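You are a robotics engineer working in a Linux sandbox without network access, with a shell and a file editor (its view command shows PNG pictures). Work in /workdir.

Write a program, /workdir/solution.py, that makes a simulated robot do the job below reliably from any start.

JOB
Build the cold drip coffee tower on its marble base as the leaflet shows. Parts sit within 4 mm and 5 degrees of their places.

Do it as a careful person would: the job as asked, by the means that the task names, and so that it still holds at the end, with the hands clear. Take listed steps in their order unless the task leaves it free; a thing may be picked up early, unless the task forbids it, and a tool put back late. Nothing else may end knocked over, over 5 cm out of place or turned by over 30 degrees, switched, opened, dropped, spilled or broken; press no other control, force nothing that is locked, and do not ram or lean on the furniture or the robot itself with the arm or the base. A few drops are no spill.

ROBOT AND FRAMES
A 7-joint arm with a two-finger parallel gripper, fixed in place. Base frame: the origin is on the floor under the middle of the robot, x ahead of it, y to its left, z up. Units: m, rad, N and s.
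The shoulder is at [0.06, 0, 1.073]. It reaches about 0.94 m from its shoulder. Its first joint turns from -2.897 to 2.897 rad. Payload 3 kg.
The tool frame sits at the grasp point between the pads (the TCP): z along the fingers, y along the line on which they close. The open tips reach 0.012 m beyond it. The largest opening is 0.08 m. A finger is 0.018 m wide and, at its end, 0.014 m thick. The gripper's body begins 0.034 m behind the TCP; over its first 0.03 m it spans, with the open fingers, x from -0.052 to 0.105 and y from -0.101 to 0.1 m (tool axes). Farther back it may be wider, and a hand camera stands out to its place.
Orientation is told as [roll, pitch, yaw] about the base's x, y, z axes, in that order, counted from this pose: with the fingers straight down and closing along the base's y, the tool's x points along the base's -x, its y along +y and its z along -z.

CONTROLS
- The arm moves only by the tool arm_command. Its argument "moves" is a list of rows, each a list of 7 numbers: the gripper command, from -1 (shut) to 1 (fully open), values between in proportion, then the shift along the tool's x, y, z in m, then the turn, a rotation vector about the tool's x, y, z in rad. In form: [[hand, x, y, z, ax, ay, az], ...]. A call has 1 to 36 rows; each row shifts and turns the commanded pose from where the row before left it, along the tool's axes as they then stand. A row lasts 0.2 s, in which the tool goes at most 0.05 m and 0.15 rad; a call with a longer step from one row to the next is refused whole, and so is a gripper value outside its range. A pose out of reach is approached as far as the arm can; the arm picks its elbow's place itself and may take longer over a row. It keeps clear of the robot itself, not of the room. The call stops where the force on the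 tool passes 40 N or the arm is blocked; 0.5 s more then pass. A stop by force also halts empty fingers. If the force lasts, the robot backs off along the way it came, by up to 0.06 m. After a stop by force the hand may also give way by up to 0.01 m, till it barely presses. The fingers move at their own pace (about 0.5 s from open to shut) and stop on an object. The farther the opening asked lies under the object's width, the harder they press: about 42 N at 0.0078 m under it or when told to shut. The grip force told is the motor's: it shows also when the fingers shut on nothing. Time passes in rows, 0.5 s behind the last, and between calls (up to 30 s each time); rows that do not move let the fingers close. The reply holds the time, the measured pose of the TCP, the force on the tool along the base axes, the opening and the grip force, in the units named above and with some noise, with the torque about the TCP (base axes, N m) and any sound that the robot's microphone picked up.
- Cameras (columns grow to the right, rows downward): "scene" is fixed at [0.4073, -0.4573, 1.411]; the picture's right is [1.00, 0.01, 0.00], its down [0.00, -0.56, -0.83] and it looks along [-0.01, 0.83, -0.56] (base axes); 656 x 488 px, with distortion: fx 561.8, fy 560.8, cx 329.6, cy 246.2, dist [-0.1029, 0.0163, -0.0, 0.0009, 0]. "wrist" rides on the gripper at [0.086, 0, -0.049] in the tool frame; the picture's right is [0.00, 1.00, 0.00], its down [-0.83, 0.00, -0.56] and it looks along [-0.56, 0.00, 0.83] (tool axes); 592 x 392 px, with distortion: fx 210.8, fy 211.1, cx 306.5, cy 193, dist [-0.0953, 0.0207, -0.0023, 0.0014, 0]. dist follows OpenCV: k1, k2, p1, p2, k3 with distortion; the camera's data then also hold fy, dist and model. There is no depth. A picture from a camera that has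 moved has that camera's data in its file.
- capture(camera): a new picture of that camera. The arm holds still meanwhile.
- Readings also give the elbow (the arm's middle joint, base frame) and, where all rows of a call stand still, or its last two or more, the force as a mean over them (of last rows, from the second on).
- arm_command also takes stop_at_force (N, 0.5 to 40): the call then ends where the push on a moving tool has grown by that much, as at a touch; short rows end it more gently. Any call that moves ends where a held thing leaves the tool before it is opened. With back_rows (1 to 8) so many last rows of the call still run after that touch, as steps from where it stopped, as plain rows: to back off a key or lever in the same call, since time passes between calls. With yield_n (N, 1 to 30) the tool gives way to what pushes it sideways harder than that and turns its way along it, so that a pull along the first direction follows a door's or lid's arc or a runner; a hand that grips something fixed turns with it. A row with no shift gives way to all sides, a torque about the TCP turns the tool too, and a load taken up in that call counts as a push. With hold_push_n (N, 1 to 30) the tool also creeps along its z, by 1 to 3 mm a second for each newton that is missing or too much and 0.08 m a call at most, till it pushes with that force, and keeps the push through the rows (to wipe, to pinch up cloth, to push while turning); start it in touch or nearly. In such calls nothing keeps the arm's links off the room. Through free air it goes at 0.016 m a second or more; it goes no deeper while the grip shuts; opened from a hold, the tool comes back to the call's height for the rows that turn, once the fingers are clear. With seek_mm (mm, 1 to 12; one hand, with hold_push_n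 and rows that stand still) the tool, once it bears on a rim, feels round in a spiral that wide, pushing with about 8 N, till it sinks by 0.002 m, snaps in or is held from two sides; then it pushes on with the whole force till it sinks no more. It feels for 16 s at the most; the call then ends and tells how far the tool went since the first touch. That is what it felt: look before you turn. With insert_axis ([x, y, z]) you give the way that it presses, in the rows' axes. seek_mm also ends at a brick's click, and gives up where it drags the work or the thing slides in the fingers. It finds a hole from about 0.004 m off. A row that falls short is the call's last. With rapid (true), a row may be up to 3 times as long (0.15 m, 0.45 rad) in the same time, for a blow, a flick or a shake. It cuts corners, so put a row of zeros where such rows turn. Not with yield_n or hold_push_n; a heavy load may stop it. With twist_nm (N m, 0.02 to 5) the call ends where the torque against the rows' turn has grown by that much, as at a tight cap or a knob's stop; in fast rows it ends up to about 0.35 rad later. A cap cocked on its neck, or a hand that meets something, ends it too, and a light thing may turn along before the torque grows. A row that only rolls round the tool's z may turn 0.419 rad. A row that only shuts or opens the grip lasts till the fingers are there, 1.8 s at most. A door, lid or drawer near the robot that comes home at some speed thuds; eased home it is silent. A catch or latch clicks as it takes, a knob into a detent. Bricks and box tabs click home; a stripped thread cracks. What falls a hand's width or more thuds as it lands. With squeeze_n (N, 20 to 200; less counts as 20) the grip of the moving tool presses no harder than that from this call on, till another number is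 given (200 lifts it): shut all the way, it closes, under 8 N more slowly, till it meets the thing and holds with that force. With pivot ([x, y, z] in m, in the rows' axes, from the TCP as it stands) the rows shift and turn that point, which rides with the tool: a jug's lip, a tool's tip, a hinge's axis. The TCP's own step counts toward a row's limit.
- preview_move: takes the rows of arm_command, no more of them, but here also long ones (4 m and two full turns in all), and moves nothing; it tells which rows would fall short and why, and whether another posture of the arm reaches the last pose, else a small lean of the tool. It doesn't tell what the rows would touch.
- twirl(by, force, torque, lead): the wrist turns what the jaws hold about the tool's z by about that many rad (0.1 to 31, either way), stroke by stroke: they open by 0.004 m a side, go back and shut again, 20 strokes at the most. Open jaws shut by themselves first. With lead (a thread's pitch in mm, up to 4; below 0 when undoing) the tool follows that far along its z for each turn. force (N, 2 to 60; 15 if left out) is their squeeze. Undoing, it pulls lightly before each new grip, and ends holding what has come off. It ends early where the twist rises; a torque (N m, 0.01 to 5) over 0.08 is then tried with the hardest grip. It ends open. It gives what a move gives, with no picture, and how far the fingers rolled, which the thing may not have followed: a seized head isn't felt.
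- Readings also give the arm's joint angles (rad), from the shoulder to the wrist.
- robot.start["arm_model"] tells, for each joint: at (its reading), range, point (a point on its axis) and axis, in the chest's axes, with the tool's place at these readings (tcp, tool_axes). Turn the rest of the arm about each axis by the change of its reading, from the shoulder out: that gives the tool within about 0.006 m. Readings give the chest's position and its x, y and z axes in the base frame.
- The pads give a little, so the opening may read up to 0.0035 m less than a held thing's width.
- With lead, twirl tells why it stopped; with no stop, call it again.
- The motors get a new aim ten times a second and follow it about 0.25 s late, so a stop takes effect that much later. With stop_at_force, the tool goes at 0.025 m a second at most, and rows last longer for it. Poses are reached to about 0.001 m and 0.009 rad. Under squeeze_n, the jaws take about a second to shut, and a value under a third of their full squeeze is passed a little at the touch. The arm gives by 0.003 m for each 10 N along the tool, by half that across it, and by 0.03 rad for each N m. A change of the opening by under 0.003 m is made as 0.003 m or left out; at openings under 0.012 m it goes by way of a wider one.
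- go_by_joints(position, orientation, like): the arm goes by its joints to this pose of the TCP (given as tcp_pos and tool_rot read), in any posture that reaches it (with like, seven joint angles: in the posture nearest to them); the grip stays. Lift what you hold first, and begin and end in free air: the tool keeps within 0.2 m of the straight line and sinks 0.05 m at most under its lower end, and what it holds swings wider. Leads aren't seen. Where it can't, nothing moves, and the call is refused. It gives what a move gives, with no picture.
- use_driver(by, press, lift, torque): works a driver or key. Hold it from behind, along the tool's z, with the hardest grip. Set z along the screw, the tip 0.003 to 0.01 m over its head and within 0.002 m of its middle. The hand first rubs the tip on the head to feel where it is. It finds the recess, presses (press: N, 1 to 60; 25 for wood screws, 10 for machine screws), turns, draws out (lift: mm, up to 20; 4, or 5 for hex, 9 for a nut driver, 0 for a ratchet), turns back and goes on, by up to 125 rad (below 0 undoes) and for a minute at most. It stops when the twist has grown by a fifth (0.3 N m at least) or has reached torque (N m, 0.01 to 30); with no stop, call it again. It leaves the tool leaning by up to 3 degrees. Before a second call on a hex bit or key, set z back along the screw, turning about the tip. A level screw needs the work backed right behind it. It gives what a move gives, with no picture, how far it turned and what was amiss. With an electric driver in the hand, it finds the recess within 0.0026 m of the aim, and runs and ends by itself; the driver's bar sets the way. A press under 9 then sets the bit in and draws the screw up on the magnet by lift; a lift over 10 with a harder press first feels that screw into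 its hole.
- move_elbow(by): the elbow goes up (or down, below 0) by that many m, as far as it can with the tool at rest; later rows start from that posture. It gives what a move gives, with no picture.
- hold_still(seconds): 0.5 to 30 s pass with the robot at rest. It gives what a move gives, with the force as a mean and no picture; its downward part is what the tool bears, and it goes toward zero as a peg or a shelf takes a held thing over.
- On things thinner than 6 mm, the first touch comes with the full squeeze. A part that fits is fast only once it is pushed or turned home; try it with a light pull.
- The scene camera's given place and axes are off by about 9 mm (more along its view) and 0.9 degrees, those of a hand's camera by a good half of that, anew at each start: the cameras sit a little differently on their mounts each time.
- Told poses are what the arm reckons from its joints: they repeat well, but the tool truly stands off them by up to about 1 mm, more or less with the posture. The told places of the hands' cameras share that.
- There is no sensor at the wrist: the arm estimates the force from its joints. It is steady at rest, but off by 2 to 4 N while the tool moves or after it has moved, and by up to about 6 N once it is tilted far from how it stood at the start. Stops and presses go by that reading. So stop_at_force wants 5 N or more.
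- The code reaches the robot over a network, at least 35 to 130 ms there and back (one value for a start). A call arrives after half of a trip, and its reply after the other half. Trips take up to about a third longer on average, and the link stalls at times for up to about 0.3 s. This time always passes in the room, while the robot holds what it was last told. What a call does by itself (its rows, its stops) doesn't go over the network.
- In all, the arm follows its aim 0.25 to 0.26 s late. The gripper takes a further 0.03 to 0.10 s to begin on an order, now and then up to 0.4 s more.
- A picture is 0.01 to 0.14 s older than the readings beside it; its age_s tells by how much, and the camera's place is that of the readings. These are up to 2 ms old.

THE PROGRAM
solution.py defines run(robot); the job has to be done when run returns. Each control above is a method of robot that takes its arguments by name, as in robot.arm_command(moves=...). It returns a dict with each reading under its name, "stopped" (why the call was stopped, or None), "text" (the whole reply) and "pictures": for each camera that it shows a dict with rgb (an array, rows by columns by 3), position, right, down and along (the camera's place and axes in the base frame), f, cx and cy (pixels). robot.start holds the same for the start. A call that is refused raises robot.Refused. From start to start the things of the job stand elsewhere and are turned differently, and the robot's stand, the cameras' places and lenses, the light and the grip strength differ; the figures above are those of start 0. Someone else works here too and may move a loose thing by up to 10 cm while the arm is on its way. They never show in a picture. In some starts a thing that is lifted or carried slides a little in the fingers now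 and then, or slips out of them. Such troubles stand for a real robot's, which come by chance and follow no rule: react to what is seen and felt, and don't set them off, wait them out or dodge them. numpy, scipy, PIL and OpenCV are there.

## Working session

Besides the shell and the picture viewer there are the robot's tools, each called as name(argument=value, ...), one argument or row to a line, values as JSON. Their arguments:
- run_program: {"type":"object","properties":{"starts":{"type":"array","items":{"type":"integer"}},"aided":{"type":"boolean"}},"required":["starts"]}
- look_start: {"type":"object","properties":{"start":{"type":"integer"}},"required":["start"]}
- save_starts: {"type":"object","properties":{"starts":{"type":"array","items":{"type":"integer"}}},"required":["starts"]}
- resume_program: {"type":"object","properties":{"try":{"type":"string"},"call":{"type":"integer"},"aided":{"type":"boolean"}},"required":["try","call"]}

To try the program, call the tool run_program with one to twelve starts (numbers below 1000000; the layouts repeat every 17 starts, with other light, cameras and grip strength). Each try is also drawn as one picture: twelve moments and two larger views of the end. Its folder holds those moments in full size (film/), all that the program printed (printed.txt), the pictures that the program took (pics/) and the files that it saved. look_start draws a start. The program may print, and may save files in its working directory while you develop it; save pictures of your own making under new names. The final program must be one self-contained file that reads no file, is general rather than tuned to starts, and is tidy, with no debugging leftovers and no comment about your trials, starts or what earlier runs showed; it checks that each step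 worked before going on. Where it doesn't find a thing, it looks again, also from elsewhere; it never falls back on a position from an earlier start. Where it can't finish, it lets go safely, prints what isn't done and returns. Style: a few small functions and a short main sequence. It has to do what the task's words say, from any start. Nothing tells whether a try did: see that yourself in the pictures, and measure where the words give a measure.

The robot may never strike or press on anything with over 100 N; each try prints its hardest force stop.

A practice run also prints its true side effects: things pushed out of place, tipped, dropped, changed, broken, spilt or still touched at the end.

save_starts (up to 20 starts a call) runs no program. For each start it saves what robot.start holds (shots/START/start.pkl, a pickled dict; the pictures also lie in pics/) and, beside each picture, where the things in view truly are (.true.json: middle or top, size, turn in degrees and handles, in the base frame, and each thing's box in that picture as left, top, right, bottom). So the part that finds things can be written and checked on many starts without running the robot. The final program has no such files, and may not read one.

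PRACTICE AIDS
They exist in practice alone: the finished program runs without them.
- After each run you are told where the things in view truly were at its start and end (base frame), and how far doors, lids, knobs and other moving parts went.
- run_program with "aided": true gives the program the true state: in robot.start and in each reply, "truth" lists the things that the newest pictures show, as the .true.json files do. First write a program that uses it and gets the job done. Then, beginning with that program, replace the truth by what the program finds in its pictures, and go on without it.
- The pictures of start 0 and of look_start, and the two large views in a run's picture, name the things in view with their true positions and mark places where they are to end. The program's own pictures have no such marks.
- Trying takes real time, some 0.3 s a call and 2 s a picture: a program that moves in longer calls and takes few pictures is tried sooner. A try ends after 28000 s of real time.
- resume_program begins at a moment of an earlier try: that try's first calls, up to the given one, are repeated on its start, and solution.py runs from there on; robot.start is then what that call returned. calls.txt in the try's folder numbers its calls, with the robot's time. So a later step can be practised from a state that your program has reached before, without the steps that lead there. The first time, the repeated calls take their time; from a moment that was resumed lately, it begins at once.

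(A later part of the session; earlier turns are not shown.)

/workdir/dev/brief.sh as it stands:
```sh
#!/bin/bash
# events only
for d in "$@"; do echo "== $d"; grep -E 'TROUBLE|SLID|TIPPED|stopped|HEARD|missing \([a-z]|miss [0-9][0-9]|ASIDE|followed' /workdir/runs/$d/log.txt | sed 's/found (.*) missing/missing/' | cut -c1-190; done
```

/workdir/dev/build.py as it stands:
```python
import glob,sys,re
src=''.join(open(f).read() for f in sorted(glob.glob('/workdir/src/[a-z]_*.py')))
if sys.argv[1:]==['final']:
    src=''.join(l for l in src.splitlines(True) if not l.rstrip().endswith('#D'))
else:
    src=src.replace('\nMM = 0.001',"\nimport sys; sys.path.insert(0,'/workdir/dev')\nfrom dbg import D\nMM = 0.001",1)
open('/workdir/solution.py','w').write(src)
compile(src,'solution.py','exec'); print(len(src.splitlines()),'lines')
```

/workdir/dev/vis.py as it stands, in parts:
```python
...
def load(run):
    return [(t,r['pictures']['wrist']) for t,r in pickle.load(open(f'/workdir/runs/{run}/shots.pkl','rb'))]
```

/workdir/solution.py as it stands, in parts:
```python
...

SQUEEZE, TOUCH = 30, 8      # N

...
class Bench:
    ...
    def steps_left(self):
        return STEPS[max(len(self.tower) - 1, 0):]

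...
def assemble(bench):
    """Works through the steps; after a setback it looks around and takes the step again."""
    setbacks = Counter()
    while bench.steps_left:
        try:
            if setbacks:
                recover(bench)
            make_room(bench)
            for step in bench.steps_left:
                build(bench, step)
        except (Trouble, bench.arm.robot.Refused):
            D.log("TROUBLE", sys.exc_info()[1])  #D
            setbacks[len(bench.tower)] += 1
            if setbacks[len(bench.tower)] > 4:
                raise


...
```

run_program(
  starts=[113,118,119,120,121,122,123,124,125,126,127,128],
  aided=true,
)

```text
start 113: the program ran to its end; ended at 923 s after 703 calls; force stops 0; side effects: none; picture: runs/024_start113/film.png
truly, at the start (base frame, m): marble tower base middle [0.275, 0.503, 0.758], turned -71.0 degrees; walnut post middle [0.502, 0.439, 0.81], turned -45.0 degrees; walnut post middle [0.537, 0.404, 0.81], turned -45.0 degrees; walnut post middle [0.572, 0.368, 0.81], turned -45.0 degrees; walnut post middle [0.608, 0.333, 0.81], turned -45.0 degrees; walnut ring shelf middle [0.512, 0.218, 0.746], turned -42.0 degrees; brass finial middle [0.352, 0.355, 0.766], turned 123.0 degrees; walnut ring shelf middle [0.347, 0.224, 0.746], turned -46.0 degrees; brass finial middle [0.648, 0.281, 0.766], turned -7.0 degrees; small glass carafe middle [0.074, 0.609, 0.781], turned 35.0 degrees; glass grounds cup middle [-0.016, 0.562, 0.776], turned 136.0 degrees; steel filter disc middle [0.155, 0.373, 0.768], turned 36.0 degrees; white drip dish middle [0.091, 0.452, 0.749], turned 70.0 degrees; glass water bowl middle [0.053, 0.818, 0.782], turned -152.0 degrees; red valve needle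 middle [0.552, 0.313, 0.775], turned -45.0 degrees; walnut tower lid middle [-0.004, 0.701, 0.756], turned 49.0 degrees
truly, at the end (base frame, m): marble tower base middle [0.275, 0.503, 0.758], turned -71.0 degrees; walnut post middle [0.248, 0.583, 0.812], turned 17.0 degrees; walnut post middle [0.302, 0.422, 0.812], turned 39.0 degrees; walnut post middle [0.248, 0.583, 0.934], turned 15.0 degrees; walnut post middle [0.302, 0.423, 0.934], turned -16.0 degrees; walnut ring shelf middle [0.276, 0.503, 1.008], turned 109.0 degrees; brass finial middle [0.303, 0.423, 1.014], turned 83.0 degrees; walnut ring shelf middle [0.275, 0.503, 0.886], turned 109.0 degrees; brass finial middle [0.248, 0.583, 1.014], turned 38.0 degrees; small glass carafe middle [0.275, 0.503, 0.811], turned 20.0 degrees; glass grounds cup middle [0.276, 0.502, 0.894], turned 107.0 degrees; steel filter disc middle [0.276, 0.503, 0.89], turned 21.0 degrees; white drip dish middle [0.276, 0.502, 0.932], turned 56.0 degrees; glass water bowl middle [0.276, 0.503, 1.034], turned 164.0 degrees; red valve needle middle [0.277, 0.504, 1.031], turned -16.0 degrees; walnut tower lid middle [0.276, 0.503, 1.086], turned 19.0 degrees

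start 118: the program ran to its end; ended at 1057 s after 769 calls; force stops 0; side effects: none; picture: runs/024_start118/film.png
truly, at the start (base frame, m): marble tower base middle [0.606, 0.141, 0.758], turned 95.0 degrees; walnut post middle [0.661, -0.054, 0.81], turned -90.0 degrees; walnut post middle [0.661, -0.104, 0.81], turned -90.0 degrees; walnut post middle [0.661, -0.154, 0.81], turned -90.0 degrees; walnut post middle [0.661, -0.204, 0.81], turned -90.0 degrees; walnut ring shelf middle [0.524, -0.144, 0.746], turned -89.0 degrees; brass finial middle [0.452, 0.131, 0.766], turned -45.0 degrees; walnut ring shelf middle [0.413, -0.096, 0.746], turned -87.0 degrees; brass finial middle [0.581, -0.339, 0.766], turned -18.0 degrees; small glass carafe middle [0.501, 0.335, 0.781], turned 164.0 degrees; glass grounds cup middle [0.372, 0.244, 0.776], turned 112.0 degrees; steel filter disc middle [0.442, 0.06, 0.768], turned -132.0 degrees; white drip dish middle [0.379, 0.499, 0.749], turned 2.0 degrees; glass water bowl middle [0.613, 0.444, 0.782], turned -178.0 degrees; red valve needle middle [0.607, -0.179, 0.775], turned -90.0 degrees; walnut tower lid middle [0.494, 0.505, 0.756], turned -99.0 degrees
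truly, at the end (base frame, m): marble tower base middle [0.606, 0.141, 0.758], turned 95.0 degrees; walnut post middle [0.599, 0.226, 0.934], turned -32.0 degrees; walnut post middle [0.614, 0.057, 0.934], turned -72.0 degrees; walnut post middle [0.614, 0.057, 0.812], turned -148.0 degrees; walnut post middle [0.599, 0.226, 0.812], turned -122.0 degrees; walnut ring shelf middle [0.606, 0.142, 1.008], turned -85.0 degrees; brass finial middle [0.614, 0.057, 1.014], turned -28.0 degrees; walnut ring shelf middle [0.606, 0.142, 0.886], turned -85.0 degrees; brass finial middle [0.599, 0.226, 1.014], turned 41.0 degrees; small glass carafe middle [0.607, 0.141, 0.811], turned 138.0 degrees; glass grounds cup middle [0.606, 0.141, 0.894], turned 83.0 degrees; steel filter disc middle [0.606, 0.141, 0.89], turned -75.0 degrees; white drip dish middle [0.606, 0.141, 0.932], turned -44.0 degrees; glass water bowl middle [0.606, 0.142, 1.034], turned 165.0 degrees; red valve needle middle [0.606, 0.142, 1.031], turned -58.0 degrees; walnut tower lid middle [0.606, 0.142, 1.086], turned -130.0 degrees

start 119: the program ran to its end; ended at 1059 s after 794 calls; force stops 0; side effects: none; picture: runs/024_start119/film.png
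truly, at the start (base frame, m): marble tower base middle [0.429, 0.436, 0.758], turned 84.0 degrees; walnut post middle [0.692, 0.449, 0.81], turned -44.0 degrees; walnut post middle [0.728, 0.414, 0.81], turned -44.0 degrees; walnut post middle [0.764, 0.38, 0.81], turned -44.0 degrees; walnut post middle [0.8, 0.345, 0.81], turned -44.0 degrees; walnut ring shelf middle [0.711, 0.231, 0.746], turned -44.0 degrees; brass finial middle [0.497, 0.609, 0.766], turned -16.0 degrees; walnut ring shelf middle [0.583, 0.196, 0.746], turned -44.0 degrees; brass finial middle [0.583, 0.343, 0.766], turned 32.0 degrees; small glass carafe middle [0.329, 0.614, 0.781], turned 41.0 degrees; glass grounds cup middle [0.582, 0.562, 0.776], turned -130.0 degrees; steel filter disc middle [0.127, 0.609, 0.768], turned 70.0 degrees; white drip dish middle [0.22, 0.523, 0.749], turned 168.0 degrees; glass water bowl middle [0.424, 0.693, 0.782], turned -37.0 degrees; red valve needle middle [0.745, 0.323, 0.775], turned -44.0 degrees; walnut tower lid middle [0.224, 0.674, 0.756], turned -40.0 degrees
truly, at the end (base frame, m): marble tower base middle [0.429, 0.436, 0.758], turned 84.0 degrees; walnut post middle [0.439, 0.52, 0.812], turned 1.0 degrees; walnut post middle [0.42, 0.351, 0.812], turned -14.0 degrees; walnut post middle [0.439, 0.52, 0.934], turned 32.0 degrees; walnut post middle [0.42, 0.351, 0.934], turned -31.0 degrees; walnut ring shelf middle [0.43, 0.436, 1.008], turned 84.0 degrees; brass finial middle [0.439, 0.52, 1.014], turned -32.0 degrees; walnut ring shelf middle [0.43, 0.436, 0.886], turned 84.0 degrees; brass finial middle [0.42, 0.352, 1.014], turned 79.0 degrees; small glass carafe middle [0.43, 0.435, 0.811], turned 25.0 degrees; glass grounds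 cup middle [0.43, 0.436, 0.894], turned -158.0 degrees; steel filter disc middle [0.43, 0.436, 0.89], turned 43.0 degrees; white drip dish middle [0.43, 0.436, 0.932], turned 139.0 degrees; glass water bowl middle [0.43, 0.436, 1.034], turned -54.0 degrees; red valve needle middle [0.43, 0.436, 1.031], turned -26.0 degrees; walnut tower lid middle [0.43, 0.436, 1.086], turned -70.0 degrees

start 120: the program ran to its end; ended at 595 s after 444 calls; force stops 0; side effects: none; picture: runs/024_start120/film.png
truly, at the start (base frame, m): marble tower base middle [0.284, 0.522, 0.758], turned -42.0 degrees; walnut post middle [0.576, 0.439, 0.81], turned -45.0 degrees; walnut post middle [0.612, 0.403, 0.81], turned -45.0 degrees; walnut post middle [0.647, 0.368, 0.81], turned -45.0 degrees; walnut post middle [0.683, 0.333, 0.81], turned -45.0 degrees; walnut ring shelf middle [0.534, 0.256, 0.746], turned -43.0 degrees; brass finial middle [0.495, 0.457, 0.766], turned -10.0 degrees; walnut ring shelf middle [0.423, 0.22, 0.746], turned -41.0 degrees; brass finial middle [0.701, 0.212, 0.766], turned 51.0 degrees; small glass carafe middle [0.319, 0.675, 0.781], turned 134.0 degrees; glass grounds cup middle [0.169, 0.437, 0.776], turned 72.0 degrees; steel filter disc middle [0.278, 0.36, 0.768], turned -178.0 degrees; white drip dish middle [0.032, 0.595, 0.749], turned -34.0 degrees; glass water bowl middle [0.155, 0.646, 0.782], turned 135.0 degrees; red valve needle middle [0.627, 0.312, 0.775], turned -45.0 degrees; walnut tower lid middle [0.078, 0.745, 0.756], turned 117.0 degrees
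truly, at the end (base frame, m): marble tower base middle [0.284, 0.522, 0.758], turned -42.0 degrees; walnut post middle [0.576, 0.439, 0.81], turned -45.0 degrees; walnut post middle [0.612, 0.403, 0.81], turned -45.0 degrees; walnut post middle [0.647, 0.368, 0.81], turned -45.0 degrees; walnut post middle [0.683, 0.333, 0.81], turned -45.0 degrees; walnut ring shelf middle [0.534, 0.256, 0.746], turned -43.0 degrees; brass finial middle [0.495, 0.457, 0.766], turned -10.0 degrees; walnut ring shelf middle [0.423, 0.22, 0.746], turned -41.0 degrees; brass finial middle [0.701, 0.212, 0.766], turned 51.0 degrees; small glass carafe middle [0.241, 0.702, 0.779], turned 72.0 degrees; glass grounds cup middle [0.169, 0.437, 0.776], turned 72.0 degrees; steel filter disc middle [0.278, 0.36, 0.768], turned -178.0 degrees; white drip dish middle [0.032, 0.595, 0.749], turned -34.0 degrees; glass water bowl middle [0.155, 0.646, 0.782], turned 135.0 degrees; red valve needle middle [0.627, 0.312, 0.775], turned -45.0 degrees; walnut tower lid middle [0.078, 0.745, 0.756], turned 117.0 degrees
Not done, because no carafe was found within reach: carafe, post, post, shelf, cup, filter, dish, post, post, shelf, finial, finial, bowl, needle, lid

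start 121: the program ran to its end; ended at 935 s after 713 calls; force stops 0; side effects: none; picture: runs/024_start121/film.png
truly, at the start (base frame, m): marble tower base middle [0.563, 0.122, 0.758], turned -94.0 degrees; walnut post middle [0.657, -0.055, 0.81], turned -90.0 degrees; walnut post middle [0.657, -0.105, 0.81], turned -90.0 degrees; walnut post middle [0.657, -0.155, 0.81], turned -90.0 degrees; walnut post middle [0.657, -0.205, 0.81], turned -90.0 degrees; walnut ring shelf middle [0.513, -0.177, 0.746], turned -89.0 degrees; brass finial middle [0.457, 0.176, 0.766], turned -62.0 degrees; walnut ring shelf middle [0.408, -0.103, 0.746], turned -85.0 degrees; brass finial middle [0.603, -0.105, 0.768], turned -90.0 degrees; small glass carafe middle [0.577, 0.355, 0.781], turned 77.0 degrees; glass grounds cup middle [0.378, 0.116, 0.776], turned -145.0 degrees; steel filter disc middle [0.413, 0.291, 0.768], turned -94.0 degrees; white drip dish middle [0.383, 0.439, 0.749], turned 166.0 degrees; glass water bowl middle [0.617, 0.53, 0.782], turned -146.0 degrees; red valve needle middle [0.603, -0.18, 0.775], turned -90.0 degrees; walnut tower lid middle [0.442, 0.559, 0.756], turned -81.0 degrees
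truly, at the end (base frame, m): marble tower base middle [0.563, 0.122, 0.758], turned -94.0 degrees; walnut post middle [0.556, 0.037, 0.934], turned -73.0 degrees; walnut post middle [0.57, 0.207, 0.934], turned -88.0 degrees; walnut post middle [0.556, 0.038, 0.812], turned -90.0 degrees; walnut post middle [0.569, 0.207, 0.812], turned -14.0 degrees; walnut ring shelf middle [0.562, 0.122, 1.008], turned -95.0 degrees; brass finial middle [0.556, 0.038, 1.014], turned -62.0 degrees; walnut ring shelf middle [0.563, 0.122, 0.886], turned -95.0 degrees; brass finial middle [0.569, 0.207, 1.014], turned -15.0 degrees; small glass carafe middle [0.563, 0.123, 0.811], turned 63.0 degrees; glass grounds cup middle [0.563, 0.121, 0.894], turned -157.0 degrees; steel filter disc middle [0.563, 0.121, 0.89], turned -124.0 degrees; white drip dish middle [0.563, 0.121, 0.932], turned 138.0 degrees; glass water bowl middle [0.562, 0.123, 1.034], turned 180.0 degrees; red valve needle middle [0.562, 0.123, 1.031], turned -60.0 degrees; walnut tower lid middle [0.562, 0.123, 1.086], turned -127.0 degrees

start 122: the program ran to its end; ended at 590 s after 445 calls; force stops 0; side effects: none; picture: runs/024_start122/film.png
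truly, at the start (base frame, m): marble tower base middle [0.345, 0.451, 0.758], turned -64.0 degrees; walnut post middle [0.539, 0.39, 0.81], turned -45.0 degrees; walnut post middle [0.574, 0.355, 0.81], turned -45.0 degrees; walnut post middle [0.609, 0.32, 0.81], turned -45.0 degrees; walnut post middle [0.645, 0.284, 0.81], turned -45.0 degrees; walnut ring shelf middle [0.529, 0.197, 0.746], turned -41.0 degrees; brass finial middle [0.683, 0.222, 0.766], turned 112.0 degrees; walnut ring shelf middle [0.379, 0.183, 0.746], turned -41.0 degrees; brass finial middle [0.27, 0.272, 0.766], turned -61.0 degrees; small glass carafe middle [0.238, 0.63, 0.781], turned -180.0 degrees; glass grounds cup middle [0.181, 0.388, 0.776], turned 179.0 degrees; steel filter disc middle [-0.002, 0.537, 0.768], turned 91.0 degrees; white drip dish middle [0.113, 0.511, 0.749], turned 66.0 degrees; glass water bowl middle [0.122, 0.762, 0.782], turned -57.0 degrees; red valve needle middle [0.589, 0.264, 0.775], turned -45.0 degrees; walnut tower lid middle [0.064, 0.643, 0.756], turned -45.0 degrees
truly, at the end (base frame, m): marble tower base middle [0.345, 0.451, 0.758], turned -64.0 degrees; walnut post middle [0.539, 0.39, 0.81], turned -45.0 degrees; walnut post middle [0.574, 0.355, 0.81], turned -45.0 degrees; walnut post middle [0.609, 0.32, 0.81], turned -45.0 degrees; walnut post middle [0.645, 0.284, 0.81], turned -45.0 degrees; walnut ring shelf middle [0.529, 0.197, 0.746], turned -41.0 degrees; brass finial middle [0.683, 0.222, 0.766], turned 112.0 degrees; walnut ring shelf middle [0.379, 0.183, 0.746], turned -41.0 degrees; brass finial middle [0.27, 0.272, 0.766], turned -61.0 degrees; small glass carafe middle [0.164, 0.669, 0.779], turned -116.0 degrees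; glass grounds cup middle [0.181, 0.388, 0.776], turned 179.0 degrees; steel filter disc middle [-0.002, 0.537, 0.768], turned 91.0 degrees; white drip dish middle [0.113, 0.511, 0.749], turned 66.0 degrees; glass water bowl middle [0.122, 0.762, 0.782], turned -57.0 degrees; red valve needle middle [0.589, 0.264, 0.775], turned -45.0 degrees; walnut tower lid middle [0.064, 0.643, 0.756], turned -45.0 degrees
Not done, because no carafe was found within reach: carafe, post, post, shelf, cup, filter, dish, post, post, shelf, finial, finial, bowl, needle, lid

start 123: the program ran to its end; ended at 881 s after 675 calls; force stops 0; side effects: none; picture: runs/024_start123/film.png
truly, at the start (base frame, m): marble tower base middle [0.441, 0.115, 0.758], turned 72.0 degrees; walnut post middle [0.666, -0.118, 0.81], turned -92.0 degrees; walnut post middle [0.664, -0.168, 0.81], turned -92.0 degrees; walnut post middle [0.662, -0.218, 0.81], turned -92.0 degrees; walnut post middle [0.66, -0.268, 0.81], turned -92.0 degrees; walnut ring shelf middle [0.513, -0.244, 0.746], turned -85.0 degrees; brass finial middle [0.639, 0.108, 0.766], turned -173.0 degrees; walnut ring shelf middle [0.397, -0.138, 0.746], turned -91.0 degrees; brass finial middle [0.699, 0.1, 0.766], turned -49.0 degrees; small glass carafe middle [0.616, 0.286, 0.781], turned -111.0 degrees; glass grounds cup middle [0.609, 0.003, 0.776], turned -26.0 degrees; steel filter disc middle [0.603, 0.178, 0.768], turned -148.0 degrees; white drip dish middle [0.45, 0.366, 0.749], turned -109.0 degrees; glass water bowl middle [0.598, 0.404, 0.782], turned -85.0 degrees; red valve needle middle [0.607, -0.241, 0.775], turned -92.0 degrees; walnut tower lid middle [0.461, 0.491, 0.756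], turned -66.0 degrees
truly, at the end (base frame, m): marble tower base middle [0.441, 0.115, 0.758], turned 72.0 degrees; walnut post middle [0.666, -0.118, 0.81], turned -92.0 degrees; walnut post middle [0.664, -0.168, 0.81], turned -92.0 degrees; walnut post middle [0.416, 0.034, 0.812], turned -168.0 degrees; walnut post middle [0.467, 0.196, 0.812], turned -16.0 degrees; walnut ring shelf middle [0.513, -0.244, 0.746], turned -85.0 degrees; brass finial middle [0.639, 0.108, 0.766], turned -173.0 degrees; walnut ring shelf middle [0.441, 0.115, 0.886], turned -107.0 degrees; brass finial middle [0.699, 0.1, 0.766], turned -49.0 degrees; small glass carafe middle [0.442, 0.116, 0.811], turned -125.0 degrees; glass grounds cup middle [0.441, 0.116, 0.894], turned -10.0 degrees; steel filter disc middle [0.681, 0.18, 0.755], turned -57.0 degrees; white drip dish middle [0.45, 0.366, 0.749], turned -109.0 degrees; glass water bowl middle [0.598, 0.404, 0.782], turned -85.0 degrees; red valve needle middle [0.607, -0.241, 0.775], turned -92.0 degrees; walnut tower lid middle [0.461, 0.491, 0.756], turned -66.0 degrees
Not done, because no filter was found within reach: filter, dish, post, post, shelf, finial, finial, bowl, needle, lid

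start 124: the program ran to its end; ended at 1272 s after 992 calls; force stops 0; side effects: none; picture: runs/024_start124/film.png
truly, at the start (base frame, m): marble tower base middle [0.608, 0.167, 0.758], turned -93.0 degrees; walnut post middle [0.707, -0.005, 0.81], turned -90.0 degrees; walnut post middle [0.707, -0.055, 0.81], turned -90.0 degrees; walnut post middle [0.707, -0.105, 0.81], turned -90.0 degrees; walnut post middle [0.707, -0.155, 0.81], turned -90.0 degrees; walnut ring shelf middle [0.56, -0.12, 0.746], turned -87.0 degrees; brass finial middle [0.452, 0.111, 0.766], turned -63.0 degrees; walnut ring shelf middle [0.443, -0.046, 0.746], turned -90.0 degrees; brass finial middle [0.779, 0.195, 0.766], turned -32.0 degrees; small glass carafe middle [0.587, 0.344, 0.781], turned -97.0 degrees; glass grounds cup middle [0.451, 0.387, 0.776], turned 18.0 degrees; steel filter disc middle [0.466, 0.178, 0.768], turned -169.0 degrees; white drip dish middle [0.472, 0.264, 0.749], turned 133.0 degrees; glass water bowl middle [0.598, 0.538, 0.782], turned -86.0 degrees; red valve needle middle [0.653, -0.13, 0.775], turned -90.0 degrees; walnut tower lid middle [0.45, 0.541, 0.756], turned -86.0 degrees
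truly, at the end (base frame, m): marble tower base middle [0.608, 0.167, 0.758], turned -93.0 degrees; walnut post middle [0.603, 0.082, 0.934], turned -88.0 degrees; walnut post middle [0.612, 0.252, 0.934], turned -135.0 degrees; walnut post middle [0.603, 0.082, 0.812], turned -90.0 degrees; walnut post middle [0.612, 0.252, 0.812], turned 54.0 degrees; walnut ring shelf middle [0.607, 0.167, 1.008], turned -94.0 degrees; brass finial middle [0.612, 0.252, 1.014], turned -62.0 degrees; walnut ring shelf middle [0.607, 0.167, 0.886], turned -93.0 degrees; brass finial middle [0.563, 0.364, 0.753], turned -146.0 degrees; small glass carafe middle [0.607, 0.167, 0.811], turned -112.0 degrees; glass grounds cup middle [0.607, 0.166, 0.894], turned -11.0 degrees; white drip dish middle [0.607, 0.166, 0.932], turned 119.0 degrees; glass water bowl middle [0.598, 0.538, 0.782], turned -86.0 degrees; red valve needle middle [0.653, -0.13, 0.775], turned -90.0 degrees; walnut tower lid middle [0.45, 0.541, 0.756], turned -86.0 degrees
Not done, because no finial was found within reach: finial, bowl, needle, lid

start 125: the program ran to its end; ended at 918 s after 704 calls; force stops 0; side effects: none; picture: runs/024_start125/film.png
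truly, at the start (base frame, m): marble tower base middle [0.643, 0.193, 0.758], turned 89.0 degrees; walnut post middle [0.756, -0.037, 0.81], turned -87.0 degrees; walnut post middle [0.759, -0.087, 0.81], turned -87.0 degrees; walnut post middle [0.761, -0.136, 0.81], turned -87.0 degrees; walnut post middle [0.764, -0.186, 0.81], turned -87.0 degrees; walnut ring shelf middle [0.613, -0.126, 0.746], turned -92.0 degrees; brass finial middle [0.485, -0.187, 0.766], turned -105.0 degrees; walnut ring shelf middle [0.513, -0.03, 0.746], turned -92.0 degrees; brass finial middle [0.473, 0.11, 0.766], turned 65.0 degrees; small glass carafe middle [0.698, 0.401, 0.781], turned -96.0 degrees; glass grounds cup middle [0.528, 0.425, 0.776], turned 128.0 degrees; steel filter disc middle [0.5, 0.283, 0.768], turned 19.0 degrees; white drip dish middle [0.499, 0.53, 0.749], turned -148.0 degrees; glass water bowl middle [0.735, 0.521, 0.782], turned -90.0 degrees; red valve needle middle [0.709, -0.164, 0.775], turned -87.0 degrees; walnut tower lid middle [0.609, 0.587, 0.756], turned 174.0 degrees
truly, at the end (base frame, m): marble tower base middle [0.643, 0.193, 0.758], turned 89.0 degrees; walnut post middle [0.644, 0.278, 0.812], turned 19.0 degrees; walnut post middle [0.642, 0.108, 0.812], turned -43.0 degrees; walnut post middle [0.644, 0.278, 0.934], turned 2.0 degrees; walnut post middle [0.642, 0.108, 0.934], turned -57.0 degrees; walnut ring shelf middle [0.643, 0.193, 0.886], turned -91.0 degrees; brass finial middle [0.641, 0.108, 1.014], turned -74.0 degrees; walnut ring shelf middle [0.643, 0.193, 1.008], turned -91.0 degrees; brass finial middle [0.644, 0.278, 1.014], turned 77.0 degrees; small glass carafe middle [0.643, 0.193, 0.811], turned -110.0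 degrees; glass grounds cup middle [0.643, 0.193, 0.894], turned 98.0 degrees; steel filter disc middle [0.642, 0.194, 0.89], turned 5.0 degrees; white drip dish middle [0.643, 0.193, 0.932], turned -174.0 degrees; glass water bowl middle [0.643, 0.193, 1.034], turned -62.0 degrees; red valve needle middle [0.643, 0.194, 1.031], turned -51.0 degrees; walnut tower lid middle [0.643, 0.193, 1.086], turned 147.0 degrees

start 126: the program ran to its end; ended at 988 s after 740 calls; force stops 0; side effects: none; picture: runs/024_start126/film.png
truly, at the start (base frame, m): marble tower base middle [0.247, 0.559, 0.758], turned -43.0 degrees; walnut post middle [0.484, 0.456, 0.81], turned -47.0 degrees; walnut post middle [0.518, 0.42, 0.81], turned -47.0 degrees; walnut post middle [0.553, 0.383, 0.81], turned -47.0 degrees; walnut post middle [0.587, 0.347, 0.81], turned -47.0 degrees; walnut ring shelf middle [0.481, 0.248, 0.746], turned -50.0 degrees; brass finial middle [0.343, 0.597, 0.766], turned -47.0 degrees; walnut ring shelf middle [0.306, 0.268, 0.746], turned -40.0 degrees; brass finial middle [0.311, 0.403, 0.766], turned 166.0 degrees; small glass carafe middle [0.146, 0.696, 0.781], turned -135.0 degrees; glass grounds cup middle [-0.076, 0.701, 0.776], turned 2.0 degrees; steel filter disc middle [0.006, 0.651, 0.768], turned 74.0 degrees; white drip dish middle [0.07, 0.554, 0.749], turned -140.0 degrees; glass water bowl middle [0.024, 0.828, 0.782], turned 152.0 degrees; red valve needle middle [0.53, 0.328, 0.775], turned -47.0 degrees; walnut tower lid middle [0.135, 0.407, 0.756], turned 171.0 degrees
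truly, at the end (base frame, m): marble tower base middle [0.247, 0.559, 0.758], turned -43.0 degrees; walnut post middle [0.31, 0.501, 0.934], turned -32.0 degrees; walnut post middle [0.185, 0.617, 0.934], turned -47.0 degrees; walnut post middle [0.31, 0.501, 0.812], turned -47.0 degrees; walnut post middle [0.185, 0.616, 0.812], turned -104.0 degrees; walnut ring shelf middle [0.247, 0.559, 1.008], turned -43.0 degrees; brass finial middle [0.31, 0.501, 1.014], turned -48.0 degrees; walnut ring shelf middle [0.247, 0.559, 0.886], turned -43.0 degrees; brass finial middle [0.186, 0.617, 1.014], turned 166.0 degrees; small glass carafe middle [0.247, 0.559, 0.811], turned -149.0 degrees; glass grounds cup middle [0.248, 0.559, 0.894], turned -29.0 degrees; steel filter disc middle [0.248, 0.559, 0.89], turned 58.0 degrees; white drip dish middle [0.248, 0.559, 0.932], turned -154.0 degrees; glass water bowl middle [0.248, 0.559, 1.034], turned 179.0 degrees; red valve needle middle [0.248, 0.56, 1.031], turned -14.0 degrees; walnut tower lid middle [0.248, 0.559, 1.086], turned 155.0 degrees

start 127: the program ran to its end; ended at 986 s after 737 calls; force stops 0; side effects: none; picture: runs/024_start127/film.png
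truly, at the start (base frame, m): marble tower base middle [0.369, 0.577, 0.758], turned 45.0 degrees; walnut post middle [0.61, 0.461, 0.81], turned -45.0 degrees; walnut post middle [0.645, 0.426, 0.81], turned -45.0 degrees; walnut post middle [0.68, 0.39, 0.81], turned -45.0 degrees; walnut post middle [0.716, 0.355, 0.81], turned -45.0 degrees; walnut ring shelf middle [0.603, 0.19, 0.746], turned 156.0 degrees; brass finial middle [0.494, 0.456, 0.766], turned -57.0 degrees; walnut ring shelf middle [0.411, 0.337, 0.746], turned 105.0 degrees; brass finial middle [0.789, 0.284, 0.766], turned 151.0 degrees; small glass carafe middle [0.316, 0.708, 0.781], turned -44.0 degrees; glass grounds cup middle [0.227, 0.642, 0.776], turned -43.0 degrees; steel filter disc middle [0.245, 0.447, 0.768], turned 103.0 degrees; white drip dish middle [0.142, 0.566, 0.749], turned 137.0 degrees; glass water bowl middle [0.14, 0.725, 0.782], turned -49.0 degrees; red valve needle middle [0.66, 0.334, 0.775], turned -45.0 degrees; walnut tower lid middle [0.069, 0.635, 0.756], turned -47.0 degrees
truly, at the end (base frame, m): marble tower base middle [0.369, 0.577, 0.758], turned 45.0 degrees; walnut post middle [0.43, 0.637, 0.812], turned 61.0 degrees; walnut post middle [0.309, 0.518, 0.812], turned 59.0 degrees; walnut post middle [0.309, 0.518, 0.934], turned -2.0 degrees; walnut ring shelf middle [0.37, 0.577, 1.008], turned -136.0 degrees; brass finial middle [0.43, 0.637, 1.014], turned -43.0 degrees; walnut ring shelf middle [0.37, 0.577, 0.886], turned 45.0 degrees; brass finial middle [0.309, 0.518, 1.014], turned -165.0 degrees; small glass carafe middle [0.369, 0.577, 0.811], turned -44.0 degrees; glass grounds cup middle [0.369, 0.577, 0.894], turned -73.0 degrees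; steel filter disc middle [0.369, 0.576, 0.89], turned 103.0 degrees; white drip dish middle [0.369, 0.577, 0.932], turned 110.0 degrees; glass water bowl middle [0.37, 0.577, 1.034], turned -64.0 degrees; walnut tower lid middle [0.369, 0.577, 1.086], turned -24.0 degrees

start 128: the program ran to its end; ended at 924 s after 707 calls; force stops 0; side effects: none; picture: runs/024_start128/film.png
truly, at the start (base frame, m): marble tower base middle [0.391, 0.524, 0.758], turned 123.0 degrees; walnut post middle [0.587, 0.424, 0.81], turned -48.0 degrees; walnut post middle [0.621, 0.387, 0.81], turned -48.0 degrees; walnut post middle [0.655, 0.35, 0.81], turned -48.0 degrees; walnut post middle [0.688, 0.313, 0.81], turned -48.0 degrees; walnut ring shelf middle [0.572, 0.216, 0.746], turned -46.0 degrees; brass finial middle [0.472, 0.384, 0.766], turned -116.0 degrees; walnut ring shelf middle [0.413, 0.232, 0.746], turned -50.0 degrees; brass finial middle [0.341, 0.354, 0.766], turned -26.0 degrees; small glass carafe middle [0.284, 0.681, 0.781], turned -56.0 degrees; glass grounds cup middle [0.254, 0.376, 0.776], turned 15.0 degrees; steel filter disc middle [0.006, 0.583, 0.768], turned -25.0 degrees; white drip dish middle [0.183, 0.46, 0.749], turned -81.0 degrees; glass water bowl middle [0.188, 0.75, 0.782], turned 135.0 degrees; red valve needle middle [0.632, 0.295, 0.775], turned -48.0 degrees; walnut tower lid middle [0.15, 0.601, 0.756], turned 161.0 degrees
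truly, at the end (base frame, m): marble tower base middle [0.391, 0.524, 0.758], turned 123.0 degrees; walnut post middle [0.438, 0.454, 0.934], turned -33.0 degrees; walnut post middle [0.346, 0.596, 0.934], turned -62.0 degrees; walnut post middle [0.438, 0.453, 0.812], turned -60.0 degrees; walnut post middle [0.345, 0.596, 0.812], turned -63.0 degrees; walnut ring shelf middle [0.392, 0.525, 1.008], turned -57.0 degrees; brass finial middle [0.438, 0.453, 1.014], turned -146.0 degrees; walnut ring shelf middle [0.391, 0.525, 0.886], turned -57.0 degrees; brass finial middle [0.346, 0.596, 1.014], turned -13.0 degrees; small glass carafe middle [0.391, 0.525, 0.811], turned -87.0 degrees; glass grounds cup middle [0.391, 0.524, 0.894], turned 15.0 degrees; steel filter disc middle [0.392, 0.523, 0.89], turned -54.0 degrees; white drip dish middle [0.391, 0.523, 0.932], turned -96.0 degrees; glass water bowl middle [0.392, 0.524, 1.034], turned 118.0 degrees; red valve needle middle [0.393, 0.524, 1.031], turned -20.0 degrees; walnut tower lid middle [0.393, 0.524, 1.086], turned 131.0 degrees
```

```bash
cd /workdir; dev/brief.sh $(cd runs; ls -d 024_*) | grep -v 'missing (' | uniq -f1 | cut -c1-170; python3 - <<'E'
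import pickle
for r in ('120','122','123','124','118','119'):
    c=pickle.load(open(f'runs/024_start{r}/calls.pkl','rb'))
    for i,(n,k,x) in enumerate(c):
        if x.get('heard') or 'left the' in (x.get('stopped') or ''):
            for j in (i-2,i-1,i):
                n,k,x=c[j]; print(r,j,n,len(k.get('moves',[])),x.get('clock'),x.get('tcp_pos'),x.get('gripper_width'),x.get('heard'),(x.get('stopped') or '')[:40])
E
```

```text
== 024_start113
168  held 0.707 <-0.0 -0.3 1.6 T1> d[4.59 0.90 17.4] tilt 0.2 SLID 
472  held 0.671 <-0.6 -0.4 0.3 y0.1> d[0.20 -0.24 0.25] tilt 0.2 SLID 
== 024_start118
293 HEARD thud
293 stopped in row 8: the held thing left the tool; the commanded pose is now the measured one [-2.00 2.00 -0.60] [0.44 0.06 1.04]
293 TROUBLE the filter has slipped out of the fingers
309 tower followed <1.0 -0.1 1.4 y0.2>
581 stopped in row 1: the held thing left the tool; the commanded pose is now the measured one [-0.70 -1.80 -0.10] [0.45 0.13 0.82]
581 TROUBLE the finial has slipped out of the fingers
== 024_start119
64 STEP 0 finial ASIDE 15.3 [1.96 -0.00]
263 TROUBLE the cup is not where it was
== 024_start120
79 stopped in row 5: the held thing left the tool; the commanded pose is now the measured one [-0.50 -0.40 -0.60] [0.32 0.67 0.99]
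79 TROUBLE the carafe has slipped out of the fingers
95 tower followed <0.5 -0.0 0.2 y0.6>
169 TROUBLE no carafe was found within reach
== 024_start121
288  held 0.587 <-0.7 0.1 0.2> d[0.17 0.22 6.35] tilt 0.1 SLID 
512  held 0.452 <1.1 1.0 -2.4> d[-1.97 0.18 2.36] tilt 0.1 SLID 
559  held 0.479 <-0.1 0.3 0.9 T1> d[-0.55 0.04 11.8] tilt 0.3 SLID 
== 024_start122
80 HEARD thud
80 stopped in row 6: the held thing left the tool; the commanded pose is now the measured one [0.60 0.70 -0.70] [0.24 0.63 1.00]
80 TROUBLE the carafe has slipped out of the fingers
96 tower followed <-0.1 -0.1 -0.2 y0.4>
170 TROUBLE no carafe was found within reach
223 tower followed <0.2 0.3 -1.0 y0.3>
260 TROUBLE no carafe was found within reach
== 024_start123
192 TROUBLE the shelf is not where it was
208 tower followed <0.2 0.3 0.2 y0.4>
226  held 0.314 <0.8 -0.3 -0.2 y0.0 T3> d[1.59 0.00 1.04] tilt 2.7 SLID tipped 0.72
310 stopped in row 4: the held thing left the tool; the commanded pose is now the measured one [-1.80 -0.60 -1.80] [0.60 0.18 0.95]
310 TROUBLE the filter has slipped out of the fingers
400 TROUBLE no filter was found within reach
== 024_start124
64 STEP 0 finial ASIDE 4.72 [-1.83 -0.00]
88  held 0.558 <0.2 1.4 -0.5> d[-1.90 0.23 2.31] tilt 0.4 SLID 
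152 stopped in row 1: the held thing left the tool; the commanded pose is now the measured one [-0.70 -0.60 1.70] [0.71 -0.15 0.90]
152 TROUBLE the post has slipped out of the fingers
170 tower followed <-1.3 -1.6 2.5 y0.4>
290  held 0.55 <0.1 0.5 0.8 y-0.3> d[1.60 0.17 0.71] tilt 0.4 SLID 
627 stopped in row 4: the held thing left the tool; the commanded pose is now the measured one [0.50 -0.20 2.10] [0.53 0.46 0.93]
627 TROUBLE the finial has slipped out of the fingers
717 TROUBLE no finial was found within reach
== 024_start125
687  held 0.502 <-0.1 0.3 1.0> d[0.14 0.22 3.43] tilt 0.3 SLID 
== 024_start126
64 STEP 0 finial ASIDE 16 [-0.03 -0.00]
251  held 0.771 <-0.4 0.8 -0.8 y-0.2> d[2.02 -0.03 0.10] tilt 0.2 SLID 
== 024_start127
681 HEARD thud
681 TROUBLE the lid has slipped out of the fingers
682 miss 12.4 0.0228 [0.65 1.28 1.15 0.02 -0.00] [0.65 1.30 1.15 0.02 0.00]
== 024_start128
213  held 0.659 <0.6 1.2 -0.9 y0.6> d[2.03 0.53 0.68] tilt 0.5 SLID 
120 77 arm_command 3 115.0 [0.3193, 0.6751, 0.8182] 0.0547 None 
120 78 arm_command 1 117.0 [0.3188, 0.6749, 0.8534] 0.0547 None 
120 79 arm_command 7 118.6 [0.3187, 0.6747, 0.9907] 0.0 None stopped in row 5: the held thing left th
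122 78 arm_command 3 117.8 [0.2383, 0.6297, 0.8167] 0.054 None 
122 79 arm_command 1 119.7 [0.238, 0.6298, 0.8519] 0.054 None 
122 80 arm_command 7 121.3 [0.2384, 0.6292, 0.9956] 0.0 thud stopped in row 6: the held thing left th
123 308 arm_command 3 420.1 [0.6025, 0.1779, 0.8015] 0.0129 None 
123 309 arm_command 1 422.0 [0.6027, 0.1776, 0.8356] 0.0129 None 
123 310 arm_command 8 423.5 [0.6024, 0.1769, 0.9486] 0.0 None stopped in row 4: the held thing left th
124 150 arm_command 1 227.9 [0.7085, -0.1539, 0.8678] 0.0367 None 
124 151 arm_command 3 229.3 [0.7084, -0.1539, 0.8677] 0.0257 None 
124 152 arm_command 1 231.1 [0.7085, -0.1532, 0.9025] 0.0 None stopped in row 1: the held thing left th
124 625 arm_command 3 827.0 [0.5254, 0.4604, 0.7844] 0.0211 None 
124 626 arm_command 1 829.0 [0.5249, 0.4601, 0.8192] 0.0211 None 
124 627 arm_command 10 830.3 [0.5252, 0.4594, 0.9338] 0.0 None stopped in row 4: the held thing left th
118 291 arm_command 3 397.9 [0.4429, 0.0597, 0.8027] 0.0122 None 
118 292 arm_command 1 399.9 [0.4425, 0.0595, 0.8378] 0.0122 None 
118 293 arm_command 8 402.1 [0.4419, 0.0596, 1.0374] 0.0 thud stopped in row 8: the held thing left th
118 579 arm_command 1 782.4 [0.4532, 0.1308, 0.7858] 0.0391 None 
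118 580 arm_command 3 784.2 [0.4531, 0.1309, 0.7858] 0.0211 None 
118 581 arm_command 1 786.1 [0.4529, 0.1307, 0.8208] 0.0 None stopped in row 1: the held thing left th
```

```bash
cd /workdir; python3 dev/build.py; sed -i 's/^SQUEEZE, TOUCH = 30, 8/SQUEEZE, TOUCH = 200, 8/; s/return STEPS\[max(len(self.tower) - 1, 0):\]/return STEPS[max(len(self.tower) - 1, 0):2]/; s/setbacks\[len(bench.tower)\] > 4/setbacks[len(bench.tower)] > 0/' solution.py; grep -n "SQUEEZE, TOUCH\|:2\]$\|> 0:$" solution.py | head
```

```text
1275 lines
135:        d = abs(Q[..., None, :2]) - self.blocks[:, :2]
823:SQUEEZE, TOUCH = 200, 8      # N
956:        return STEPS[max(len(self.tower) - 1, 0):2]
996:        radius, azimuth = coordinates(base.T)[:2]
1258:            if setbacks[len(bench.tower)] > 0:
```

run_program(
  starts=[120,122],
  aided=true,
)

```text
start 120: the program ran to its end; ended at 203 s after 151 calls; force stops 0; side effects: none; picture: runs/025_start120/film.png
truly, at the start (base frame, m): marble tower base middle [0.284, 0.522, 0.758], turned -42.0 degrees; walnut post middle [0.576, 0.439, 0.81], turned -45.0 degrees; walnut post middle [0.612, 0.403, 0.81], turned -45.0 degrees; walnut post middle [0.647, 0.368, 0.81], turned -45.0 degrees; walnut post middle [0.683, 0.333, 0.81], turned -45.0 degrees; walnut ring shelf middle [0.534, 0.256, 0.746], turned -43.0 degrees; brass finial middle [0.495, 0.457, 0.766], turned -10.0 degrees; walnut ring shelf middle [0.423, 0.22, 0.746], turned -41.0 degrees; brass finial middle [0.701, 0.212, 0.766], turned 51.0 degrees; small glass carafe middle [0.319, 0.675, 0.781], turned 134.0 degrees; glass grounds cup middle [0.169, 0.437, 0.776], turned 72.0 degrees; steel filter disc middle [0.278, 0.36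, 0.768], turned -178.0 degrees; white drip dish middle [0.032, 0.595, 0.749], turned -34.0 degrees; glass water bowl middle [0.155, 0.646, 0.782], turned 135.0 degrees; red valve needle middle [0.627, 0.312, 0.775], turned -45.0 degrees; walnut tower lid middle [0.078, 0.745, 0.756], turned 117.0 degrees
truly, at the end (base frame, m): marble tower base middle [0.284, 0.522, 0.758], turned -42.0 degrees; walnut post middle [0.221, 0.578, 0.812], turned 60.0 degrees; walnut post middle [0.612, 0.403, 0.81], turned -45.0 degrees; walnut post middle [0.647, 0.368, 0.81], turned -45.0 degrees; walnut post middle [0.683, 0.333, 0.81], turned -45.0 degrees; walnut ring shelf middle [0.534, 0.256, 0.746], turned -43.0 degrees; brass finial middle [0.495, 0.457, 0.766], turned -10.0 degrees; walnut ring shelf middle [0.423, 0.22, 0.746], turned -41.0 degrees; brass finial middle [0.701, 0.212, 0.766], turned 51.0 degrees; small glass carafe middle [0.285, 0.522, 0.811], turned 135.0 degrees; glass grounds cup middle [0.169, 0.437, 0.776], turned 72.0 degrees; steel filter disc middle [0.278, 0.36, 0.768], turned -178.0 degrees; white drip dish middle [0.032, 0.595, 0.749], turned -34.0 degrees; glass water bowl middle [0.155, 0.646, 0.782], turned 135.0 degrees; red valve needle middle [0.627, 0.312, 0.775], turned -45.0 degrees; walnut tower lid middle [0.078, 0.745, 0.756], turned 117.0 degrees

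start 122: the program ran to its end; ended at 203 s after 151 calls; force stops 0; side effects: none; picture: runs/025_start122/film.png
truly, at the start (base frame, m): marble tower base middle [0.345, 0.451, 0.758], turned -64.0 degrees; walnut post middle [0.539, 0.39, 0.81], turned -45.0 degrees; walnut post middle [0.574, 0.355, 0.81], turned -45.0 degrees; walnut post middle [0.609, 0.32, 0.81], turned -45.0 degrees; walnut post middle [0.645, 0.284, 0.81], turned -45.0 degrees; walnut ring shelf middle [0.529, 0.197, 0.746], turned -41.0 degrees; brass finial middle [0.683, 0.222, 0.766], turned 112.0 degrees; walnut ring shelf middle [0.379, 0.183, 0.746], turned -41.0 degrees; brass finial middle [0.27, 0.272, 0.766], turned -61.0 degrees; small glass carafe middle [0.238, 0.63, 0.781], turned -180.0 degrees; glass grounds cup middle [0.181, 0.388, 0.776], turned 179.0 degrees; steel filter disc middle [-0.002, 0.537, 0.768], turned 91.0 degrees; white drip dish middle [0.113, 0.511, 0.749], turned 66.0 degrees; glass water bowl middle [0.122, 0.762, 0.782], turned -57.0 degrees; red valve needle middle [0.589, 0.264, 0.775], turned -45.0 degrees; walnut tower lid middle [0.064, 0.643, 0.756], turned -45.0 degrees
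truly, at the end (base frame, m): marble tower base middle [0.345, 0.451, 0.758], turned -64.0 degrees; walnut post middle [0.539, 0.39, 0.81], turned -45.0 degrees; walnut post middle [0.574, 0.355, 0.81], turned -45.0 degrees; walnut post middle [0.609, 0.32, 0.81], turned -45.0 degrees; walnut post middle [0.307, 0.527, 0.812], turned 15.0 degrees; walnut ring shelf middle [0.529, 0.197, 0.746], turned -41.0 degrees; brass finial middle [0.683, 0.222, 0.766], turned 112.0 degrees; walnut ring shelf middle [0.379, 0.183, 0.746], turned -41.0 degrees; brass finial middle [0.27, 0.272, 0.766], turned -61.0 degrees; small glass carafe middle [0.345, 0.451, 0.811], turned 165.0 degrees; glass grounds cup middle [0.181, 0.388, 0.776], turned 179.0 degrees; steel filter disc middle [-0.002, 0.537, 0.768], turned 91.0 degrees; white drip dish middle [0.113, 0.511, 0.749], turned 66.0 degrees; glass water bowl middle [0.122, 0.762, 0.782], turned -57.0 degrees; red valve needle middle [0.589, 0.264, 0.775], turned -45.0 degrees; walnut tower lid middle [0.064, 0.643, 0.756], turned -45.0 degrees
```

```bash
cd /workdir; grep -E 'held|width' runs/025_start12*/log.txt | cut -c1-140; python3 - <<'E'
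import pickle
for r in ('120','122'):
    c=pickle.load(open(f'runs/025_start{r}/calls.pkl','rb'))
    print([(x.get('gripper_width'),x.get('grip_force')) for n,k,x in c[76:90] if n!='capture'])
E
sed -i 's/^SQUEEZE, TOUCH = 200, 8/SQUEEZE, TOUCH = 30, 8/' solution.py
```

```text
runs/025_start120/log.txt:80  width 0.055 [0.10 0.60 -0.80]
runs/025_start120/log.txt:85  held 0.378 <0.2 0.5 -0.5> d[-0.23 -0.02 -0.02] tilt 0.1  
runs/025_start120/log.txt:87  held 0.4 <0.1 0.3 -0.6> d[0.28 -0.16 -0.19] tilt 0.1  
runs/025_start120/log.txt:119  width 0.0259 [0.50 0.60 2.00]
runs/025_start120/log.txt:125  held 0.693 <-0.3 1.7 -1.5> d[-0.38 0.22 -0.32] tilt 0.0  
runs/025_start120/log.txt:127  held 0.686 <0.0 1.7 -0.3> d[0.15 0.10 -0.34] tilt 0.1  
runs/025_start122/log.txt:81  width 0.0536 [1.60 0.50 0.50]
runs/025_start122/log.txt:86  held 0.495 <-0.3 0.3 0.2> d[-0.22 0.15 -0.14] tilt 0.1  
runs/025_start122/log.txt:88  held 0.481 <-0.6 0.0 0.1> d[-0.03 -0.06 0.02] tilt 0.0  
runs/025_start122/log.txt:116  width 0.0257 [0.70 -1.50 0.20]
runs/025_start122/log.txt:121  held 0.64 <0.3 -1.2 0.3> d[-0.77 -0.64 0.68] tilt 0.4  
runs/025_start122/log.txt:123  held 0.684 <0.5 -1.1 0.5> d[0.11 0.09 0.00] tilt 0.1  
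[(0.0758, 0.0), (0.0758, 0.1), (0.0758, 0.1), (0.0758, 0.1), (0.055, 31.1), (0.055, 30.8), (0.055, 31.3), (0.055, 31.0), (0.055, 31.1), (0.055, 30.8), (0.055, 31.2), (0.055, 31.3)]
[(0.0764, 0.1), (0.0764, 0.1), (0.0764, 0.1), (0.0764, 0.1), (0.0764, 0.1), (0.0536, 22.8), (0.0536, 22.6), (0.0536, 23.0), (0.0536, 22.8), (0.0536, 23.1), (0.0536, 23.3), (0.0536, 23.2)]
```

run_program(
  starts=[120,122],
  aided=true,
)

```text
start 120: the program ran to its end; ended at 205 s after 156 calls; force stops 0; side effects: none; picture: runs/026_start120/film.png
truly, at the start (base frame, m): marble tower base middle [0.284, 0.522, 0.758], turned -42.0 degrees; walnut post middle [0.576, 0.439, 0.81], turned -45.0 degrees; walnut post middle [0.612, 0.403, 0.81], turned -45.0 degrees; walnut post middle [0.647, 0.368, 0.81], turned -45.0 degrees; walnut post middle [0.683, 0.333, 0.81], turned -45.0 degrees; walnut ring shelf middle [0.534, 0.256, 0.746], turned -43.0 degrees; brass finial middle [0.495, 0.457, 0.766], turned -10.0 degrees; walnut ring shelf middle [0.423, 0.22, 0.746], turned -41.0 degrees; brass finial middle [0.701, 0.212, 0.766], turned 51.0 degrees; small glass carafe middle [0.319, 0.675, 0.781], turned 134.0 degrees; glass grounds cup middle [0.169, 0.437, 0.776], turned 72.0 degrees; steel filter disc middle [0.278, 0.36, 0.768], turned -178.0 degrees; white drip dish middle [0.032, 0.595, 0.749], turned -34.0 degrees; glass water bowl middle [0.155, 0.646, 0.782], turned 135.0 degrees; red valve needle middle [0.627, 0.312, 0.775], turned -45.0 degrees; walnut tower lid middle [0.078, 0.745, 0.756], turned 117.0 degrees
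truly, at the end (base frame, m): marble tower base middle [0.284, 0.522, 0.758], turned -42.0 degrees; walnut post middle [0.576, 0.439, 0.81], turned -45.0 degrees; walnut post middle [0.612, 0.403, 0.81], turned -45.0 degrees; walnut post middle [0.647, 0.368, 0.81], turned -45.0 degrees; walnut post middle [0.221, 0.579, 0.812], turned -88.0 degrees; walnut ring shelf middle [0.534, 0.256, 0.746], turned -43.0 degrees; brass finial middle [0.495, 0.457, 0.766], turned -10.0 degrees; walnut ring shelf middle [0.423, 0.22, 0.746], turned -41.0 degrees; brass finial middle [0.701, 0.212, 0.766], turned 51.0 degrees; small glass carafe middle [0.284, 0.521, 0.811], turned 133.0 degrees; glass grounds cup middle [0.169, 0.437, 0.776], turned 72.0 degrees; steel filter disc middle [0.278, 0.36, 0.768], turned -178.0 degrees; white drip dish middle [0.032, 0.595, 0.749], turned -34.0 degrees; glass water bowl middle [0.155, 0.646, 0.782], turned 135.0 degrees; red valve needle middle [0.627, 0.312, 0.775], turned -45.0 degrees; walnut tower lid middle [0.078, 0.745, 0.756], turned 117.0 degrees

start 122: the program ran to its end; ended at 203 s after 151 calls; force stops 0; side effects: none; picture: runs/026_start122/film.png
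truly, at the start (base frame, m): marble tower base middle [0.345, 0.451, 0.758], turned -64.0 degrees; walnut post middle [0.539, 0.39, 0.81], turned -45.0 degrees; walnut post middle [0.574, 0.355, 0.81], turned -45.0 degrees; walnut post middle [0.609, 0.32, 0.81], turned -45.0 degrees; walnut post middle [0.645, 0.284, 0.81], turned -45.0 degrees; walnut ring shelf middle [0.529, 0.197, 0.746], turned -41.0 degrees; brass finial middle [0.683, 0.222, 0.766], turned 112.0 degrees; walnut ring shelf middle [0.379, 0.183, 0.746], turned -41.0 degrees; brass finial middle [0.27, 0.272, 0.766], turned -61.0 degrees; small glass carafe middle [0.238, 0.63, 0.781], turned -180.0 degrees; glass grounds cup middle [0.181, 0.388, 0.776], turned 179.0 degrees; steel filter disc middle [-0.002, 0.537, 0.768], turned 91.0 degrees; white drip dish middle [0.113, 0.511, 0.749], turned 66.0 degrees; glass water bowl middle [0.122, 0.762, 0.782], turned -57.0 degrees; red valve needle middle [0.589, 0.264, 0.775], turned -45.0 degrees; walnut tower lid middle [0.064, 0.643, 0.756], turned -45.0 degrees
truly, at the end (base frame, m): marble tower base middle [0.345, 0.451, 0.758], turned -64.0 degrees; walnut post middle [0.539, 0.39, 0.81], turned -45.0 degrees; walnut post middle [0.574, 0.355, 0.81], turned -45.0 degrees; walnut post middle [0.609, 0.32, 0.81], turned -45.0 degrees; walnut post middle [0.307, 0.527, 0.812], turned 30.0 degrees; walnut ring shelf middle [0.529, 0.197, 0.746], turned -41.0 degrees; brass finial middle [0.683, 0.222, 0.766], turned 112.0 degrees; walnut ring shelf middle [0.379, 0.183, 0.746], turned -41.0 degrees; brass finial middle [0.27, 0.272, 0.766], turned -61.0 degrees; small glass carafe middle [0.345, 0.451, 0.811], turned 164.0 degrees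; glass grounds cup middle [0.181, 0.388, 0.776], turned 179.0 degrees; steel filter disc middle [-0.002, 0.537, 0.768], turned 91.0 degrees; white drip dish middle [0.113, 0.511, 0.749], turned 66.0 degrees; glass water bowl middle [0.122, 0.762, 0.782], turned -57.0 degrees; red valve needle middle [0.589, 0.264, 0.775], turned -45.0 degrees; walnut tower lid middle [0.064, 0.643, 0.756], turned -45.0 degrees
```

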